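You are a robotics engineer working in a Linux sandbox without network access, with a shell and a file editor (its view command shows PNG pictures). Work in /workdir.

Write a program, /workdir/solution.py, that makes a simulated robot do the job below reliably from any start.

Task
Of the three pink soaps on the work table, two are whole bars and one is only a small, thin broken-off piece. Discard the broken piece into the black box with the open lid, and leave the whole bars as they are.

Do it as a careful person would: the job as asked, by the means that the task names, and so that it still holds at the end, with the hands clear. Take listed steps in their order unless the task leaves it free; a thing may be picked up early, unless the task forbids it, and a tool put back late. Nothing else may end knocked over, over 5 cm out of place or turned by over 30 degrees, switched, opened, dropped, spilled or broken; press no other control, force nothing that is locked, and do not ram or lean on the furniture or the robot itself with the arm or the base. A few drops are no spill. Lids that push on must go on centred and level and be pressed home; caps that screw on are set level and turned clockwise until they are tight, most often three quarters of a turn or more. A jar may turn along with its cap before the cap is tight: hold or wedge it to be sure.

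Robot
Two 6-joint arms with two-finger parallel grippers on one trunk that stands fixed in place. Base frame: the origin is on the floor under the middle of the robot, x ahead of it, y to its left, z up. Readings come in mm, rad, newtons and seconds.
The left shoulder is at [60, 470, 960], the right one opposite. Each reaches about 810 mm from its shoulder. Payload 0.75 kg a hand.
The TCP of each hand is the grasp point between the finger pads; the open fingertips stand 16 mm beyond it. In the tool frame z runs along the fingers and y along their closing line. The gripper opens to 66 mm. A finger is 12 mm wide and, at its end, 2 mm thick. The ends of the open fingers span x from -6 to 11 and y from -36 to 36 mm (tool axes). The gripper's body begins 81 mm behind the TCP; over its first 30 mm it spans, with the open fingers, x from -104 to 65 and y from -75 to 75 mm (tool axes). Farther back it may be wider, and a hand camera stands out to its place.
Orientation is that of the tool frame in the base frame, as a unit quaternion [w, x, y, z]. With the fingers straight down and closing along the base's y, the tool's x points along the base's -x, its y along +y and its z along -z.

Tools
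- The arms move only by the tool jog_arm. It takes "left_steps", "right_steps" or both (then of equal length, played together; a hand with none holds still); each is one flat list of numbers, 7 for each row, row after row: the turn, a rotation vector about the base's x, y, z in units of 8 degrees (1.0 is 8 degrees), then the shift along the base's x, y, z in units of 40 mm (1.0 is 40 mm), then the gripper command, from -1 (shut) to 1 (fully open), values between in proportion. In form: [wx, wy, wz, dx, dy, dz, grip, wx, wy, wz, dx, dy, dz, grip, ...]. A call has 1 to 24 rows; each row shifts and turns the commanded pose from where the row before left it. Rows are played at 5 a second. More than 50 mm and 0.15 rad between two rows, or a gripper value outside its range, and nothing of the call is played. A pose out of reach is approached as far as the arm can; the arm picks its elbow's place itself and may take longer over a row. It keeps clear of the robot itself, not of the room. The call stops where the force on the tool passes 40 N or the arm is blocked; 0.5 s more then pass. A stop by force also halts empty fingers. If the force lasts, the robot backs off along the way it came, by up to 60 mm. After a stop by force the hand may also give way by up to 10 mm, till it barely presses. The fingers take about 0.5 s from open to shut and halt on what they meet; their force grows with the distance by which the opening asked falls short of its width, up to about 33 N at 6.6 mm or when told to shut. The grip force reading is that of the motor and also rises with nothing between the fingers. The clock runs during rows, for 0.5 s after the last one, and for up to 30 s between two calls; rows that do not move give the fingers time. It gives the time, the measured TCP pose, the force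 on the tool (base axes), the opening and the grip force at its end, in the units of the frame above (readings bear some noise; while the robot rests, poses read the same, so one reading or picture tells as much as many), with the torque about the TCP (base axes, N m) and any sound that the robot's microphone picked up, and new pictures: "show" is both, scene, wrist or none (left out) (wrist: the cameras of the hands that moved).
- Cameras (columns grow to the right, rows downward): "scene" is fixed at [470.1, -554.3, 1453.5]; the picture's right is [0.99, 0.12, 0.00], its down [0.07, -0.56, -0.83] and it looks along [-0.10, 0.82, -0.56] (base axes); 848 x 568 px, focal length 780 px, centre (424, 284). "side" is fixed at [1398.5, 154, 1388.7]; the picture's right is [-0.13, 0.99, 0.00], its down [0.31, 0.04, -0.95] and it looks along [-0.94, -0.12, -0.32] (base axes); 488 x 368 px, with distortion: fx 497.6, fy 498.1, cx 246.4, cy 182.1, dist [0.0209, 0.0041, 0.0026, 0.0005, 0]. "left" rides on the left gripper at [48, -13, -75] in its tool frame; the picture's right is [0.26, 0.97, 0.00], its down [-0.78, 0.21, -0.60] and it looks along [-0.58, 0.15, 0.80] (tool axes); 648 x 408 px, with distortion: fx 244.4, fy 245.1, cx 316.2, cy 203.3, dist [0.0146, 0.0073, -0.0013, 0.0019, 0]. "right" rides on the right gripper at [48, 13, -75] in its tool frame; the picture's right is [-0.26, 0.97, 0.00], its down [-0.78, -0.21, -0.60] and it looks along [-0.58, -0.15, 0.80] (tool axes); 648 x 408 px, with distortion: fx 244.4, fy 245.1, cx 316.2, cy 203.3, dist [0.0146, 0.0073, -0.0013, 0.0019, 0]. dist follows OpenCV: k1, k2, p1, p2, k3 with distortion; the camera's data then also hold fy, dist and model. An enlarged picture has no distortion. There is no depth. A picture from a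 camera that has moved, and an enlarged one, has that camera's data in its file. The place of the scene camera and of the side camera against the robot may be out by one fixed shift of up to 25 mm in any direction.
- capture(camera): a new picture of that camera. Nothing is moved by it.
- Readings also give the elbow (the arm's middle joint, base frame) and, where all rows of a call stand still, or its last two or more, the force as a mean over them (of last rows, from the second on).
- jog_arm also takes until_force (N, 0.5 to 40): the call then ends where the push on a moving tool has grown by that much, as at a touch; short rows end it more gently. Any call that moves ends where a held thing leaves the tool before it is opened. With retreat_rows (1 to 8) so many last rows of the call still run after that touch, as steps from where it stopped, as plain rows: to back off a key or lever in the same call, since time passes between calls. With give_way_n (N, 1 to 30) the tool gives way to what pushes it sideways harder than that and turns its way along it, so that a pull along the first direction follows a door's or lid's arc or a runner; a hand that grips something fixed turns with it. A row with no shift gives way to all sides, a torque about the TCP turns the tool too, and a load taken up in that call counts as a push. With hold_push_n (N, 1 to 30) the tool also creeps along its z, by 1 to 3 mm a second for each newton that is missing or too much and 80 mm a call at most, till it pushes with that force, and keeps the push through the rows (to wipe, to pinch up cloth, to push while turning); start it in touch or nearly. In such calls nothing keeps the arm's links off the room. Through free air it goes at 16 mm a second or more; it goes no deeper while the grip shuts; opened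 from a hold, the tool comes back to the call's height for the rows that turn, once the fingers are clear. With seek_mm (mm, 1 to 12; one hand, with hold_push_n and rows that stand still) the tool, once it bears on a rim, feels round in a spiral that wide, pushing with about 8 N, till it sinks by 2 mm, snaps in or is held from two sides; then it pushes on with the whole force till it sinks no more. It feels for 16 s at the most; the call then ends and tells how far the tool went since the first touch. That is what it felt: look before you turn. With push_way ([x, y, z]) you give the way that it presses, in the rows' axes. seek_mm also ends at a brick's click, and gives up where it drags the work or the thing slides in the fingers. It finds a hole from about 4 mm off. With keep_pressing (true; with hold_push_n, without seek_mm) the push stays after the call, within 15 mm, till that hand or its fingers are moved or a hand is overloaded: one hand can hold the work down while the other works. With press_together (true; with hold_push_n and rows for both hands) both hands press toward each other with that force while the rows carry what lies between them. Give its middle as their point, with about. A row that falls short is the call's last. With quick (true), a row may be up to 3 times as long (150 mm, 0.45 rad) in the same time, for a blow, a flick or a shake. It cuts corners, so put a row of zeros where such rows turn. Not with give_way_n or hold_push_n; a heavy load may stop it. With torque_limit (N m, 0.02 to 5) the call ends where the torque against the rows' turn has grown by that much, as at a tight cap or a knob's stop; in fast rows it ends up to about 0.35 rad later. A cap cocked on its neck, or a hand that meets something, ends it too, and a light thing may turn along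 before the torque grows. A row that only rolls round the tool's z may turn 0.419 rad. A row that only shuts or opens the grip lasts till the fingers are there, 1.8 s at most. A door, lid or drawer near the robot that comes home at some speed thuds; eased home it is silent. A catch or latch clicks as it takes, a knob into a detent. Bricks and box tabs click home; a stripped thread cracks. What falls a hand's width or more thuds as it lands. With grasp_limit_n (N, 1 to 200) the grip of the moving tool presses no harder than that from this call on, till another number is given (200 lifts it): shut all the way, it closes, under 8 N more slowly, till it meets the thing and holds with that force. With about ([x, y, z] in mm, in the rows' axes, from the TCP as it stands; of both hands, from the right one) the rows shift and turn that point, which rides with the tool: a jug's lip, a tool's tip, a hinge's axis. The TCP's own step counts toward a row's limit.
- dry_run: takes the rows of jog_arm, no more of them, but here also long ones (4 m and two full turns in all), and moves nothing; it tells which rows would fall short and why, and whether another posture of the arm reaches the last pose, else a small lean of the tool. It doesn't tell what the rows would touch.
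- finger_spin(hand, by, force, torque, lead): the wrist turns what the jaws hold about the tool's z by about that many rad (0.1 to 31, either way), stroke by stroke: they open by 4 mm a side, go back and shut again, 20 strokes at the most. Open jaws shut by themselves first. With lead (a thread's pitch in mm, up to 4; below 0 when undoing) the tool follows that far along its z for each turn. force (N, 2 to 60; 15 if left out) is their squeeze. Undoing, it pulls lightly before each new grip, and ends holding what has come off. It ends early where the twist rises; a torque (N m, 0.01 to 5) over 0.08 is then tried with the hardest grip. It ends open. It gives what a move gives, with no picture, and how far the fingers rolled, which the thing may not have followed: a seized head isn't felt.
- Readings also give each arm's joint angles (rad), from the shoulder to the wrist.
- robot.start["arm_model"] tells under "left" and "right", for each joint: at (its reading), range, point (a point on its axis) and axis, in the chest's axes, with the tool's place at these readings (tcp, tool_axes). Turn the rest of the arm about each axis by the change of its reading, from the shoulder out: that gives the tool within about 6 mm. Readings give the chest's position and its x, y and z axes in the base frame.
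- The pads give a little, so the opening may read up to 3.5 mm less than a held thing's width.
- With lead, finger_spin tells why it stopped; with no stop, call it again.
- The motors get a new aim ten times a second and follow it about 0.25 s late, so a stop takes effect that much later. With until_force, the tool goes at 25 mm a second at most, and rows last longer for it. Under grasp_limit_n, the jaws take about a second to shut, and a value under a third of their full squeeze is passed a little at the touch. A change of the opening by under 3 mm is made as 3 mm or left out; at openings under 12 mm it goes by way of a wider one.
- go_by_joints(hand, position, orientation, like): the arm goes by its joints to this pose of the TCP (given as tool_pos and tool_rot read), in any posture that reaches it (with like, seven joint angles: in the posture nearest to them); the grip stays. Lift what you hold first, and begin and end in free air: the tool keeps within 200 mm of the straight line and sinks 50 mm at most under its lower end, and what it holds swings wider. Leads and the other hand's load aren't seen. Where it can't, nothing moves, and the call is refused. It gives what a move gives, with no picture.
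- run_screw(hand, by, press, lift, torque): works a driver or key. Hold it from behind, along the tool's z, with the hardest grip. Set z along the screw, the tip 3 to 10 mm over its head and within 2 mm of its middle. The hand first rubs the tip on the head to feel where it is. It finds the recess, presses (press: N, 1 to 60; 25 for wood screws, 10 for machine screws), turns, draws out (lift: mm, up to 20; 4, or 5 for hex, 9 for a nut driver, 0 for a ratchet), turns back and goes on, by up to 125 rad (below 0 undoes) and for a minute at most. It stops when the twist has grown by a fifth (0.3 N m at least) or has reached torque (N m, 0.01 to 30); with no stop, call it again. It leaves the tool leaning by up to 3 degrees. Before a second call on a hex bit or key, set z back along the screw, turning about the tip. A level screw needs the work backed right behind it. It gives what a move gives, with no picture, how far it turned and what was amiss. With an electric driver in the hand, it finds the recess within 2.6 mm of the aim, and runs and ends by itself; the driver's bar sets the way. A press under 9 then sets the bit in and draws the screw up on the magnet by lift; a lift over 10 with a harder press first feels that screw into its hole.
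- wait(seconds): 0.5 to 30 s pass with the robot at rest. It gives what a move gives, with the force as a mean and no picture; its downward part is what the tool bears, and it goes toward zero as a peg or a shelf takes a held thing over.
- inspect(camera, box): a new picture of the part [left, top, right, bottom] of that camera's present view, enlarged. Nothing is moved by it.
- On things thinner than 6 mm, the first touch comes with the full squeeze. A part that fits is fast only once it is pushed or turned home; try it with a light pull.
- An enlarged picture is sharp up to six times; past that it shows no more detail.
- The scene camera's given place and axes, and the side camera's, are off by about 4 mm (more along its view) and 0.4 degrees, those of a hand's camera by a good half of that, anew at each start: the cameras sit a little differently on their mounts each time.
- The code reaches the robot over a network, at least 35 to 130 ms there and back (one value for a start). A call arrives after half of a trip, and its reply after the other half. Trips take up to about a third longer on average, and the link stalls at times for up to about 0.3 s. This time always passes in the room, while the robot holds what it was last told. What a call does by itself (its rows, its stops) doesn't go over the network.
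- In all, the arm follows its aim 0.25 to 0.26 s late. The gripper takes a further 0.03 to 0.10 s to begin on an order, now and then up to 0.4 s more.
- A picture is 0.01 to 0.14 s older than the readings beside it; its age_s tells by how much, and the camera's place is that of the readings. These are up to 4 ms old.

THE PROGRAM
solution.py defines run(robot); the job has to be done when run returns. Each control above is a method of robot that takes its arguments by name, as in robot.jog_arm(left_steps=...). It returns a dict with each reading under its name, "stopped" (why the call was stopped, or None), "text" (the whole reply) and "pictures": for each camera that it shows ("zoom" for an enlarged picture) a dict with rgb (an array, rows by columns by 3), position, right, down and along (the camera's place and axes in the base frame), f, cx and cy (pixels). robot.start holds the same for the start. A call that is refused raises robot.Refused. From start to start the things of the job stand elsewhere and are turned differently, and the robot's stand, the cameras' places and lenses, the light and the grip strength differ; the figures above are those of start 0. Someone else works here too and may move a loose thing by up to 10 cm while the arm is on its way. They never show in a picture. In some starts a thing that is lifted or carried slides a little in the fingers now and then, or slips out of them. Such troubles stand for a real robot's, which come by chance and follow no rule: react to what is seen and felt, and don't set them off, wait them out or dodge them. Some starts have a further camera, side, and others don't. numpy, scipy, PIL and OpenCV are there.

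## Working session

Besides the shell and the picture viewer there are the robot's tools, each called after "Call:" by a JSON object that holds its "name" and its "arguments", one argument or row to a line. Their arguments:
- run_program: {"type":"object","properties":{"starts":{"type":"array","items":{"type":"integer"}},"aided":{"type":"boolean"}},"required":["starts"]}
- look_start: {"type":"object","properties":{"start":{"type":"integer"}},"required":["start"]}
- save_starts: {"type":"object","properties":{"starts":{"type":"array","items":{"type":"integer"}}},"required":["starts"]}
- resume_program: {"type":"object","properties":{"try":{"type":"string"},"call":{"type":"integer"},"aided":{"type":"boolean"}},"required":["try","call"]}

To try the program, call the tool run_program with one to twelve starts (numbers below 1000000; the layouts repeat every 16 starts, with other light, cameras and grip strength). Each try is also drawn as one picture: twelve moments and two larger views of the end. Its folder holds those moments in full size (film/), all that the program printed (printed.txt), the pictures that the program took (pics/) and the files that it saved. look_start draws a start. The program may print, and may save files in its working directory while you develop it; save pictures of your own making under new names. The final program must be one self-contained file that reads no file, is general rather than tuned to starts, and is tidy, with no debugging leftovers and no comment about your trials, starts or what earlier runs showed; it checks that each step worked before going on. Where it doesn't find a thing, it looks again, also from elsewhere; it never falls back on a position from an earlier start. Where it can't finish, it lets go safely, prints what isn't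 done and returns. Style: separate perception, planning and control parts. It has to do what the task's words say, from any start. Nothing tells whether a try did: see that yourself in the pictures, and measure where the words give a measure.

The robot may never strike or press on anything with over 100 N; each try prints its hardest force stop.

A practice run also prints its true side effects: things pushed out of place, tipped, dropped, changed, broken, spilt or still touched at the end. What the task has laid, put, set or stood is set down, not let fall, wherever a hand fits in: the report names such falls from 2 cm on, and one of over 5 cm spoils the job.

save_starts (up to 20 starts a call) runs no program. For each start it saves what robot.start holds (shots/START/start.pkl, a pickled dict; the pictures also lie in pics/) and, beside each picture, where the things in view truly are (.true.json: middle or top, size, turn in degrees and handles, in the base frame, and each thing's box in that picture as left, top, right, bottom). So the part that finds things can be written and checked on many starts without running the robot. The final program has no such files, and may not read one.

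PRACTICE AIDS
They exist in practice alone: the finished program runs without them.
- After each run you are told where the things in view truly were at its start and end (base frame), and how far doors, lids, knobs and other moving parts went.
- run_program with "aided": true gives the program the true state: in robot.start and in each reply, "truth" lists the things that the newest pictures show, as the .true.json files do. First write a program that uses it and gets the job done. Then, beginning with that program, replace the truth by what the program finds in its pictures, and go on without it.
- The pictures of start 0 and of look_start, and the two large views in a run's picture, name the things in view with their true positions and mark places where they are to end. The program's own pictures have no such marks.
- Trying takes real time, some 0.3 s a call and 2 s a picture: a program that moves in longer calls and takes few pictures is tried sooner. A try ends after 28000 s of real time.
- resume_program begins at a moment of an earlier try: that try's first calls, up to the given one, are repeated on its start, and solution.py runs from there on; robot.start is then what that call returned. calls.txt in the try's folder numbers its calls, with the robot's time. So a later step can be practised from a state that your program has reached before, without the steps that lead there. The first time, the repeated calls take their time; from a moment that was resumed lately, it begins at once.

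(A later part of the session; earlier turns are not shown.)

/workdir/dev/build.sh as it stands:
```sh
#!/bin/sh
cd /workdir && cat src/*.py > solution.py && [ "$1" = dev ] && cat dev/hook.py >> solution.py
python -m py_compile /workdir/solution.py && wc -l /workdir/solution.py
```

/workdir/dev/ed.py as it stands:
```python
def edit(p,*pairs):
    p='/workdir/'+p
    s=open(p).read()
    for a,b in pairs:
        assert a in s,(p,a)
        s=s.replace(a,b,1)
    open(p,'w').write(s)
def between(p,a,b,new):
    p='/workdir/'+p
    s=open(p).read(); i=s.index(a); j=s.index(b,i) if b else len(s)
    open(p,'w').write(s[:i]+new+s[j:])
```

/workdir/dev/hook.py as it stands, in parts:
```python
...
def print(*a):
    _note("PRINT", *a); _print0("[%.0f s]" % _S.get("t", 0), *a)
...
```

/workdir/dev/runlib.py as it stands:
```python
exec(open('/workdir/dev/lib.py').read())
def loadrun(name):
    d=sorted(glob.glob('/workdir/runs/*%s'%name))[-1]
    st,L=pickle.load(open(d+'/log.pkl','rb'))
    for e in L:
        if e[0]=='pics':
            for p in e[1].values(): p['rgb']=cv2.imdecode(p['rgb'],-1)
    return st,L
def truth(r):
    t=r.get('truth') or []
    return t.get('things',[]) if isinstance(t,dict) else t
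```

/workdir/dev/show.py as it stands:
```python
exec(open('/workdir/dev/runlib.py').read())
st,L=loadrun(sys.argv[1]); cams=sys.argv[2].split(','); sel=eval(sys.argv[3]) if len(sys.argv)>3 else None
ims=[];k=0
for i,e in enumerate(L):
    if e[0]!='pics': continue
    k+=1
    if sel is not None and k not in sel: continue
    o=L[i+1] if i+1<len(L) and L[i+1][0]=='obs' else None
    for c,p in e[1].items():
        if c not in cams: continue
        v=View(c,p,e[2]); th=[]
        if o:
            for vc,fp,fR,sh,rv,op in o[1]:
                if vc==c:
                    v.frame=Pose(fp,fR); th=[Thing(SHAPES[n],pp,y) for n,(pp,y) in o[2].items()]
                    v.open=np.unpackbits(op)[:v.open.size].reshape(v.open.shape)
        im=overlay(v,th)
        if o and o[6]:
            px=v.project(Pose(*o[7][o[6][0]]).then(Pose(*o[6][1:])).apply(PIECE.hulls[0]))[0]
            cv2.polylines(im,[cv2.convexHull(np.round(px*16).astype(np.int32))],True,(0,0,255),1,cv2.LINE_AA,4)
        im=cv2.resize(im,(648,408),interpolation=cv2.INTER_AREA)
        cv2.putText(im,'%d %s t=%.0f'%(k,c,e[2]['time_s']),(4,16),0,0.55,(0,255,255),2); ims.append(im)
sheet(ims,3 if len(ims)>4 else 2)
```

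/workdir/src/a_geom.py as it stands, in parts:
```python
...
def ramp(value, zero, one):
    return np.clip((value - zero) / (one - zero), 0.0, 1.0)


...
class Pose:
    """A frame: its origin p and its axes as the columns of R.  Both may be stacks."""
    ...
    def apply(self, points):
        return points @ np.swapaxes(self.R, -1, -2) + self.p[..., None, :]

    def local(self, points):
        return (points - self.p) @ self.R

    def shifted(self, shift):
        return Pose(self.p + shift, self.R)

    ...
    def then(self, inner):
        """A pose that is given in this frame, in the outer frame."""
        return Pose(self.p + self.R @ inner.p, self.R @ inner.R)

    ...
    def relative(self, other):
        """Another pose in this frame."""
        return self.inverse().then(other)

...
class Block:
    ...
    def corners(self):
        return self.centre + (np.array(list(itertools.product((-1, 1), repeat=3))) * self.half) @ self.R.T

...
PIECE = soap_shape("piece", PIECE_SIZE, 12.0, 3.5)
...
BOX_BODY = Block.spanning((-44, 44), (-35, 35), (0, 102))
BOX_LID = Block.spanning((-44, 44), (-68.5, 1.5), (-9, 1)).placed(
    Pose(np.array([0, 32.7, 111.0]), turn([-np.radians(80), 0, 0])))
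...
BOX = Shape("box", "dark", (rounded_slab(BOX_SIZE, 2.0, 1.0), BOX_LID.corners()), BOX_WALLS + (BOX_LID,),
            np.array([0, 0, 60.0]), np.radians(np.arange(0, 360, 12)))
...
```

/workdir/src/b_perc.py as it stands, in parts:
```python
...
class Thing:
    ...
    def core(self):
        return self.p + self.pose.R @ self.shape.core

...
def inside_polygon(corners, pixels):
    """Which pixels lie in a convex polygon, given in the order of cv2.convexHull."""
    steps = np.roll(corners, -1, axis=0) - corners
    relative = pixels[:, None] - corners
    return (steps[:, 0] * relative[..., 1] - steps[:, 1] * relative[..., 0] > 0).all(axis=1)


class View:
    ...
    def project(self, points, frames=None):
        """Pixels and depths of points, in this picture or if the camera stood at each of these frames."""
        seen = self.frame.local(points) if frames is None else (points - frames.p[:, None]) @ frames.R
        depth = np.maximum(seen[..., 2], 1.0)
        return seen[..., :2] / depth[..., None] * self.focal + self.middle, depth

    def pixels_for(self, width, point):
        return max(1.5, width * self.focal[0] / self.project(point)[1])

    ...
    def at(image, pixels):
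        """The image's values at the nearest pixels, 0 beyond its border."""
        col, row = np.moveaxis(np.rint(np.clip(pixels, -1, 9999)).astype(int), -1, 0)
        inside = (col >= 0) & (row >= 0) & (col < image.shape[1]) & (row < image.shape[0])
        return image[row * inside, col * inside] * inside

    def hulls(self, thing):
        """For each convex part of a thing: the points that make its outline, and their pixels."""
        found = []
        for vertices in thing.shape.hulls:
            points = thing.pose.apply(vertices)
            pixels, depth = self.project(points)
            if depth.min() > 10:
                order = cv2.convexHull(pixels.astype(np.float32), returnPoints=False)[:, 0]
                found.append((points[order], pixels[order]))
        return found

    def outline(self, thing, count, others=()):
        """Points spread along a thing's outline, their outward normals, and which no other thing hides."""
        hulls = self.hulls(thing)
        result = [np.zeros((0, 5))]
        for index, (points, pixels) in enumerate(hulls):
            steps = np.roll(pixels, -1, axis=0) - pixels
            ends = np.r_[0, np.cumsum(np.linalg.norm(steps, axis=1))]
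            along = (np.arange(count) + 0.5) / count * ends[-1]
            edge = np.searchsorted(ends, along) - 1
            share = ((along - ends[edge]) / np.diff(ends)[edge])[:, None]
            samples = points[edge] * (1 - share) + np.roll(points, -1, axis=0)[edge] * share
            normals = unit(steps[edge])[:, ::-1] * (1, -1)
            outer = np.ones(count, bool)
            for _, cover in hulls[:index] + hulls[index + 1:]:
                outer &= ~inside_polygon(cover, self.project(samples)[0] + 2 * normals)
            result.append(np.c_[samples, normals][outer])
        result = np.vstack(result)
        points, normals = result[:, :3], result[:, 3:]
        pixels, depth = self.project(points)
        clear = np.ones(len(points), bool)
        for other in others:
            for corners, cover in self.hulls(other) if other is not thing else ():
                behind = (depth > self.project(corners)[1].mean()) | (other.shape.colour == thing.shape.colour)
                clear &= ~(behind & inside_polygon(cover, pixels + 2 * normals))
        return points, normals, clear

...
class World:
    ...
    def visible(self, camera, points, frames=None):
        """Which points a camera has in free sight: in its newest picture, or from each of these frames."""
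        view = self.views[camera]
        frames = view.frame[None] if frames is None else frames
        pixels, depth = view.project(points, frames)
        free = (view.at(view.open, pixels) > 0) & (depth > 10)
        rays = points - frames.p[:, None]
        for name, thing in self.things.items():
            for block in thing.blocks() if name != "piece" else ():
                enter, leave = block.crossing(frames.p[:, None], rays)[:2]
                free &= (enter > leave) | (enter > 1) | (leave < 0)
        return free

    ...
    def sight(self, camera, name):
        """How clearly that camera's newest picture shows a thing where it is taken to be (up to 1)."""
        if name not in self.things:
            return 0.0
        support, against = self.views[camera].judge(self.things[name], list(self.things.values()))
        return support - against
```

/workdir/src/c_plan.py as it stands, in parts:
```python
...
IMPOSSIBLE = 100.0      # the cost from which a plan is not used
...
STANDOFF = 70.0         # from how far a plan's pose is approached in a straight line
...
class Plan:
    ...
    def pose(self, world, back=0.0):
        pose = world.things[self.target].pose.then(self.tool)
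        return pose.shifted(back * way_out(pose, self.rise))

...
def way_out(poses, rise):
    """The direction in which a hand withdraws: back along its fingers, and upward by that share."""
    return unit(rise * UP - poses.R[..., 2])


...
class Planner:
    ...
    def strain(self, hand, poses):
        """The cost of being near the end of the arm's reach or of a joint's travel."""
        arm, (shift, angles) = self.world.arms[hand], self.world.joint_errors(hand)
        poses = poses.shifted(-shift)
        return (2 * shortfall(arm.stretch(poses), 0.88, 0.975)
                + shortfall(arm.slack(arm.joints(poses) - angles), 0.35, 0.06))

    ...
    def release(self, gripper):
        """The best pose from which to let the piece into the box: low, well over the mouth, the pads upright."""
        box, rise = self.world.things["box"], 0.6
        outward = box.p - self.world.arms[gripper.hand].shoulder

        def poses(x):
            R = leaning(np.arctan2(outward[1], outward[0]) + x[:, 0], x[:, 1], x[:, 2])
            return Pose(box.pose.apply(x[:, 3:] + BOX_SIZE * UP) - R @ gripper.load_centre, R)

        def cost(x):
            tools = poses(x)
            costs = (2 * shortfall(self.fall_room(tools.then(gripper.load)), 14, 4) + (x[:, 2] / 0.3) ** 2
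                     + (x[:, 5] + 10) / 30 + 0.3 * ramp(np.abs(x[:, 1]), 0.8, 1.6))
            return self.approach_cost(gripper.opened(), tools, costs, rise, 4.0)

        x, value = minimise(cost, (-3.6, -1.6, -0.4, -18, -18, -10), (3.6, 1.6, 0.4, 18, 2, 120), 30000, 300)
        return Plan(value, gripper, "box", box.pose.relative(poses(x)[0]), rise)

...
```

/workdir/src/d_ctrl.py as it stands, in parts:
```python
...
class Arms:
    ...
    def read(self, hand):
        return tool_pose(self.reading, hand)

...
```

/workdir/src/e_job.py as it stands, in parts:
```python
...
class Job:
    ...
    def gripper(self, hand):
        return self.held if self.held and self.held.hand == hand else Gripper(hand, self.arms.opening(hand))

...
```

View /workdir/dev/v.png

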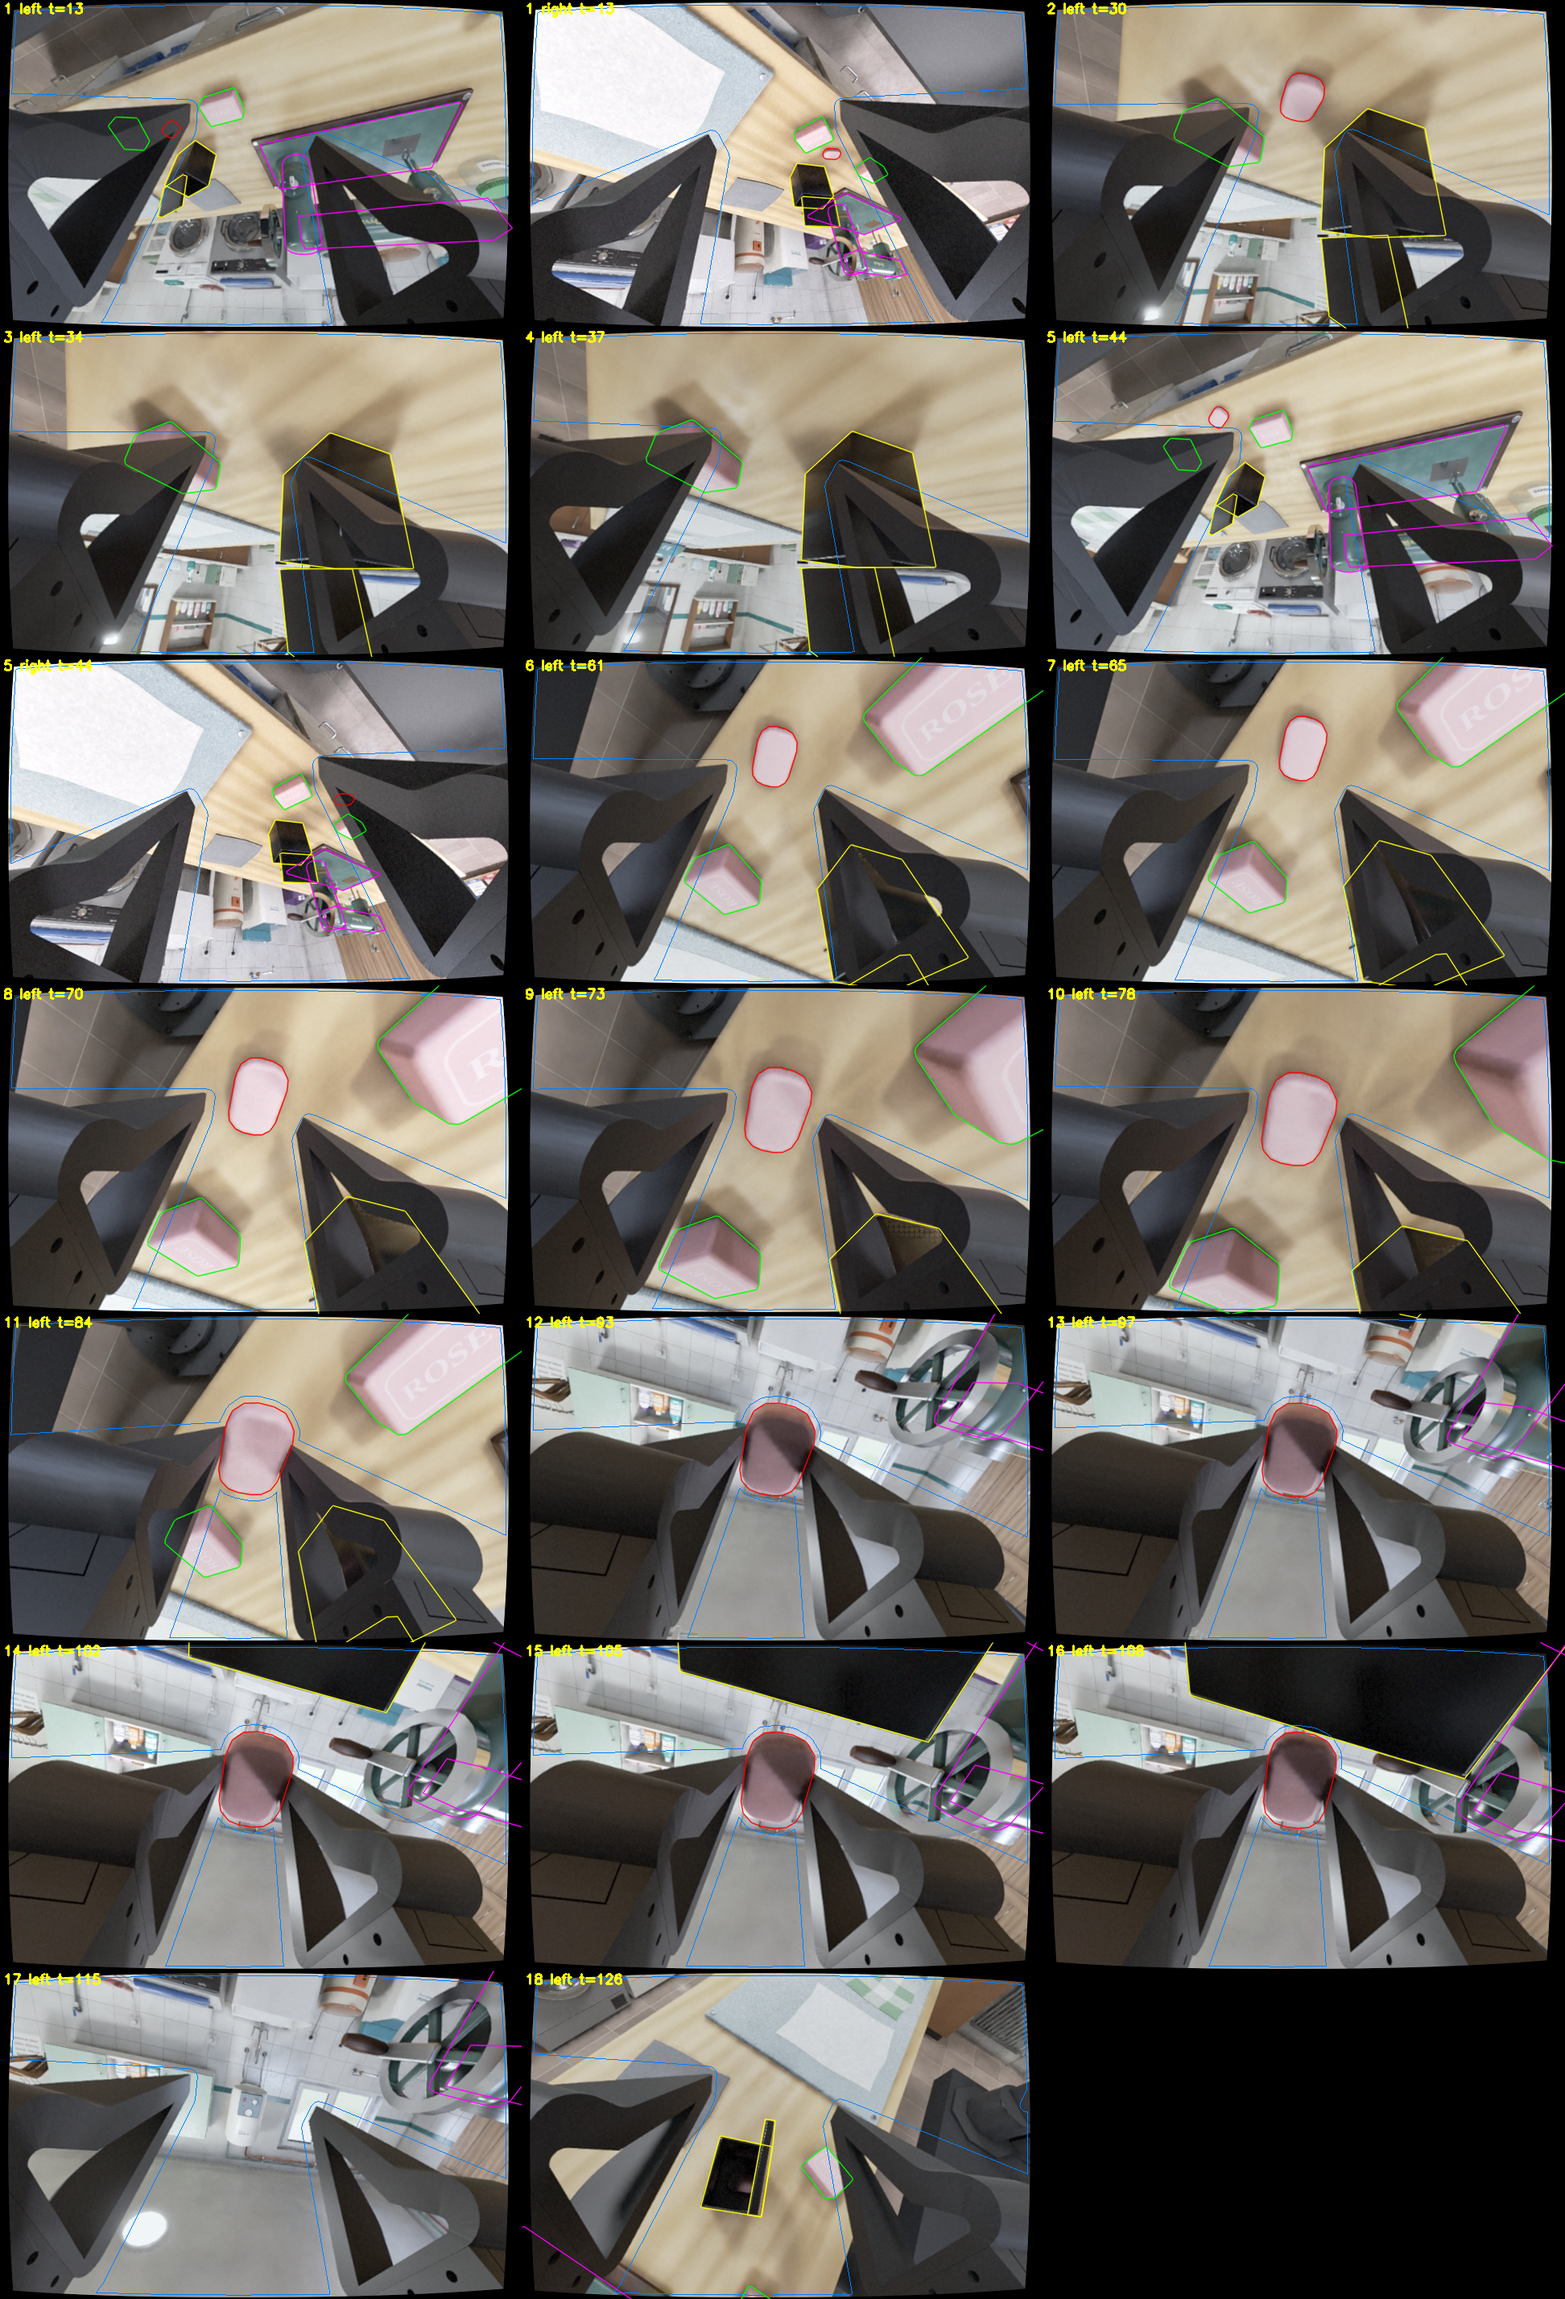

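```bash
cd /workdir && python dev/show.py 007_start0 right,scene "(2,5,7,11,12,13)"
```

```text
(no output)
```

View /workdir/dev/v.png

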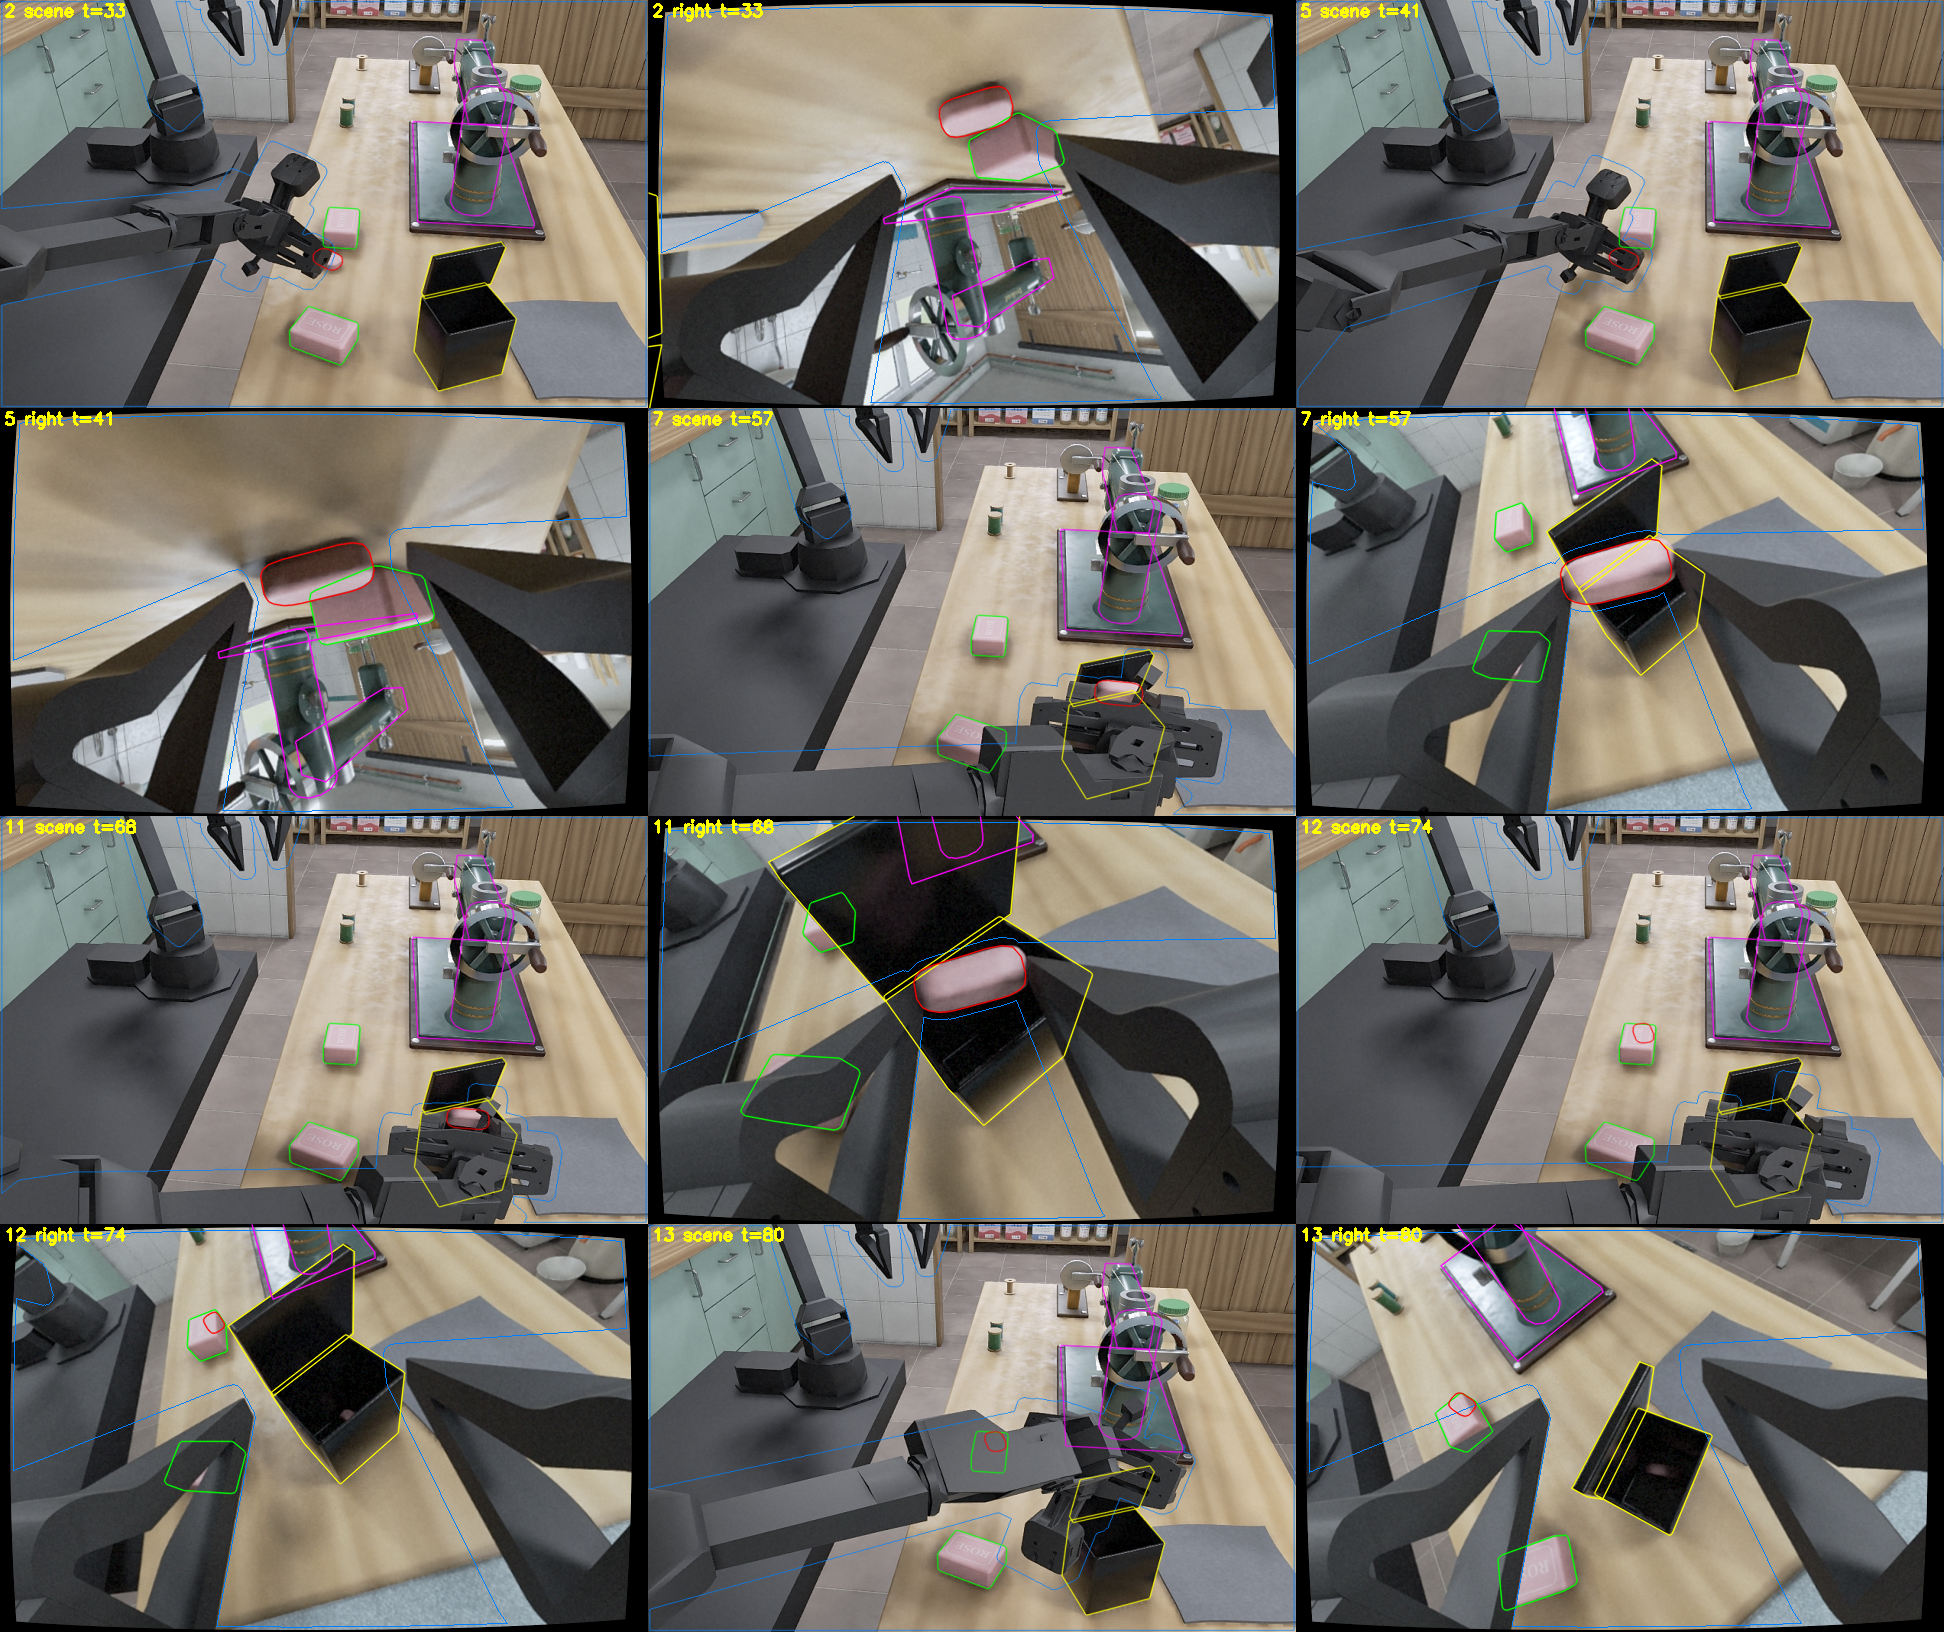

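```bash
cd /workdir && python - <<'E'
exec(open('/workdir/dev/ed.py').read())
edit('src/b_perc.py',
('''                behind = (depth > self.project(corners)[1].mean()) | (other.shape.colour == thing.shape.colour)
                clear &= ~(behind & inside_polygon(cover, pixels + 2 * normals))
''','''                covered = inside_polygon(cover, pixels + 2 * normals)
                if other.shape.colour == thing.shape.colour:
                    clear &= ~covered & ~inside_polygon(cover, pixels - max(3, self.pixels_for(3, thing.core)) * normals)
                else:
                    clear &= ~(covered & (depth > self.project(corners)[1].mean()))
'''))
edit('src/c_plan.py',
('''                     + (x[:, 5] + 10) / 30 + 0.3 * ramp(np.abs(x[:, 1]), 0.8, 1.6))
''','''                     + (x[:, 5] + 10) / 30 + 0.3 * ramp(np.abs(x[:, 1]), 0.8, 1.6))
            live = costs + self.strain(gripper.hand, tools) < IMPOSSIBLE
            cameras = tools.shifted(STANDOFF / 2 * way_out(tools, rise))[live].then(view.mount.relative(view.read))
            costs[live] += 1.5 * ramp(view.shows(marks, cameras).mean(axis=1), 0.5, 0.0)
'''),
('''        outward = box.p - self.world.arms[gripper.hand].shoulder
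''','''        outward = box.p - self.world.arms[gripper.hand].shoulder
        view, marks = self.world.views[gripper.hand], box.pose.apply(np.vstack([BOX_BODY.corners(), BOX_LID.corners()[::2]]))
'''),
('"""The best pose from which to let the piece into the box: low, well over the mouth, the pads upright."""',
 '"""The best pose from which to let the piece into the box: low, well over the mouth, the box in sight."""'))
edit('src/b_perc.py',
('''    def hulls(self, thing):''','''    def shows(self, points, frames=None):
        """Which points lie in the part of the picture that the robot leaves free."""
        pixels, depth = self.project(points, frames)
        return (self.at(self.open, pixels) > 0) & (depth > 10)

    def hulls(self, thing):'''),
('''        pixels, depth = view.project(points, frames)
        free = (view.at(view.open, pixels) > 0) & (depth > 10)
        rays = points - frames.p[:, None]
''','''        free, rays = view.shows(points, frames), points - frames.p[:, None]
'''))
E
cat > dev/acc.py <<'E'
exec(open('/workdir/dev/runlib.py').read())
for name in sys.argv[1:]:
  st,L=loadrun(name); k=0; r=st; print('==',name)
  for e in L:
    if e[0]=='pics': k+=1; r=e[2]
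    if e[0]!='obs': continue
    T=truth(r); tb=[t for t in T if t['name']=='cotton pad box']; tp=[t for t in T if t['name']=='soap end']
    est=e[2]; line='%2d t=%3.0f'%(k,r['time_s'])
    ref=[]
    for n,(p,y) in est.items():
        c=[np.array(t['centre'][:2]+[840.]) for t in T if t['name']=={'box':'cotton pad box'}.get(n,'soap bar' if 'bar' in n else '')]
        if c:
            d=min((p-x for x in c),key=np.linalg.norm)
            if np.linalg.norm(d)<40: ref.append((n,d))
    if not ref: continue
    common=dict(ref).get('box',ref[0][1])
    line+=' box/common %s'%common
    if tb and 'box' in est: line+=' byaw %.1f'%((np.degrees(est['box'][1])-tb[0]['yaw']+180)%360-180)
    if tp:
        c=np.array(tp[0]['centre'])
        if e[6]:
            P=Pose(*e[7][e[6][0]]).then(Pose(*e[6][1:])); pc=P.apply(PIECE.core[None])[0]
            line+=' HELD err %s tilt est %.0f true %s'%(pc-c-common,np.degrees(np.arccos(abs(P.R[2,2]))),tp[0]['tilt'])
            if tb: line+=' true in box frame %s'%Thing(BOX,np.array(tb[0]['centre'][:2]+[840.]),np.radians(tb[0]['yaw'])).pose.local(c)
        elif 'piece' in est: line+=' piece err %s true %s %s'%(est['piece'][0]+[0,0,7]-c-common,c,tp[0]['tilt'])
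        else: line+=' no piece; true %s'%c
    print(line)
E
python dev/acc.py 007_start0 007_start13; dev/build.sh dev
```

```text
== 007_start0
 0 t=  0 box/common [11.4  2.4  0.2] byaw 1.4 no piece; true [385. 154. 847.]
 0 t=  0 box/common [10.5  2.9 -0.1] byaw 1.1 piece err [-6.5 -1.1  1.7] true [385. 154. 847.] 0
 1 t= 15 box/common [ 7.9  1.9 -0. ] byaw 0.7 piece err [-2.5 -0.2  1. ] true [385. 154. 847.] 0
 2 t= 33 box/common [ 7.1  2.1 -0.1] byaw 0.7 piece err [-1.6 -0.7  1. ] true [385. 154. 847.] 0
 3 t= 36 box/common [ 6.9  1.9 -0.2] byaw 0.7 piece err [-1.7 -0.7  0.9] true [385. 154. 847.] 0
 4 t= 38 box/common [ 6.8  1.8 -0.2] byaw 0.8 piece err [-1.4 -0.4  0.8] true [385. 154. 847.] 0
 5 t= 41 box/common [ 6.8  1.9 -0.2] byaw 0.8 piece err [-1.2 -0.1  0.7] true [385. 154. 847.] 0
 6 t= 45 box/common [ 6.8  1.9 -0.3] byaw 0.8 HELD err [ 0.5 -0.4  0.9] tilt est 2 true 1 true in box frame [-123.4  226.8   66. ]
 7 t= 57 box/common [ 6.8  1.9 -0.3] byaw 0.8 HELD err [-1.2 -2.  -0.1] tilt est 70 true 113 true in box frame [-36.3 -49.5 193. ]
 8 t= 59 box/common [ 6.9  2.  -0.3] byaw 0.8 HELD err [-0.6 -2.  -0.3] tilt est 70 true 114 true in box frame [-34.  -49.4 175. ]
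 9 t= 64 box/common [ 7.1  2.1 -0.3] byaw 0.8 HELD err [-0.2 -1.8 -1.6] tilt est 70 true 114 true in box frame [-21.1 -27.8 143. ]
10 t= 66 box/common [ 7.2  2.1 -0.3] byaw 0.7 HELD err [ 0.4 -0.8 -1.4] tilt est 69 true 114 true in box frame [-15.4 -15.  131. ]
11 t= 68 box/common [ 7.3  2.1 -0.3] byaw 0.7 HELD err [ 0.7 -0.6 -2. ] tilt est 68 true 114 true in box frame [ -9.9  -9.8 124. ]
12 t= 74 box/common [ 7.3  2.1 -0.3] byaw 0.8 piece err [-179.3  309.3  -11.7] true [582. -33. 859.] 90
13 t= 80 box/common [ 6.6  1.7 -0.3] byaw 0.6 piece err [-178.3  307.9  -11.6] true [582. -33. 859.] 90
== 007_start13
 0 t=  0 box/common [ 5.5 -5.9  0.1] byaw 0.8 piece err [  -6.1 -109.4   -1.8] true [424.  28. 847.] 0
 0 t=  0 box/common [-3.2 -7.7 -0.1] byaw 0.6 piece err [0.  1.7 0.3] true [424.  28. 847.] 0
 1 t= 13 box/common [-2. -7. -0.] byaw 0.6 piece err [-0.   1.9  0.3] true [424.  28. 847.] 0
 2 t= 30 box/common [-0.8 -6.5  0. ] byaw 0.8 piece err [-0.7  1.8  0.1] true [424.  28. 847.] 0
 3 t= 34 box/common [-0.5 -6.4  0.1] byaw 0.8 no piece; true [346.  76. 847.]
 4 t= 37 box/common [-0.4 -6.4  0.1] byaw 0.8 no piece; true [346.  76. 847.]
 5 t= 44 box/common [-0.8 -6.4  0.1] byaw 0.9 piece err [0.2 1.6 0. ] true [346.  76. 847.] 0
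 6 t= 61 box/common [-0.9 -6.1  0.1] byaw 0.9 piece err [0.7 1.2 0.2] true [346.  76. 847.] 0
 7 t= 65 box/common [-1.  -6.1  0.1] byaw 0.9 piece err [1.1 1.1 0.4] true [346.  76. 847.] 0
 8 t= 70 box/common [-1.  -6.2  0. ] byaw 0.9 piece err [1.  1.1 0.4] true [346.  76. 847.] 0
 9 t= 73 box/common [-1.  -6.2  0. ] byaw 0.9 piece err [1.  1.2 0.3] true [346.  76. 847.] 0
10 t= 78 box/common [-1.  -6.2  0.1] byaw 0.8 piece err [1.2 1.1 0.2] true [346.  76. 847.] 0
11 t= 84 box/common [-1.1 -6.3  0. ] byaw 0.8 HELD err [1.7 2.2 0.2] tilt est 5 true 3 true in box frame [109.7 154.1  81. ]
12 t= 93 box/common [-1.1 -6.3  0.1] byaw 0.8 HELD err [2.7 1.4 0.1] tilt est 79 true 80 true in box frame [ 15.4  48.8 273. ]
13 t= 97 box/common [-1.1 -6.3  0.1] byaw 0.8 HELD err [3.4 1.6 0.7] tilt est 82 true 80 true in box frame [ 12.6  49.9 248. ]
14 t=102 box/common [-0.7 -6.4  0.1] byaw 0.9 HELD err [-4.4  0.1 -1.7] tilt est 86 true 80 true in box frame [  1.   21.2 224. ]
15 t=105 box/common [-0.7 -6.5  0.1] byaw 0.9 HELD err [-6.   0.5 -2.2] tilt est 89 true 80 true in box frame [ -3.9  -1.7 215. ]
16 t=108 box/common [-0.8 -6.4  0.1] byaw 0.9 HELD err [-5.  -0.7 -1.5] tilt est 90 true 79 true in box frame [ -6.7 -11.3 206. ]
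17 t=115 box/common [-1.1 -6.5  0.1] byaw 0.8 no piece; true [518.  28. 851.]
18 t=126 box/common [-1.4 -6.4  0. ] byaw 0.7 no piece; true [518.  28. 851.]
1491 /workdir/solution.py
```

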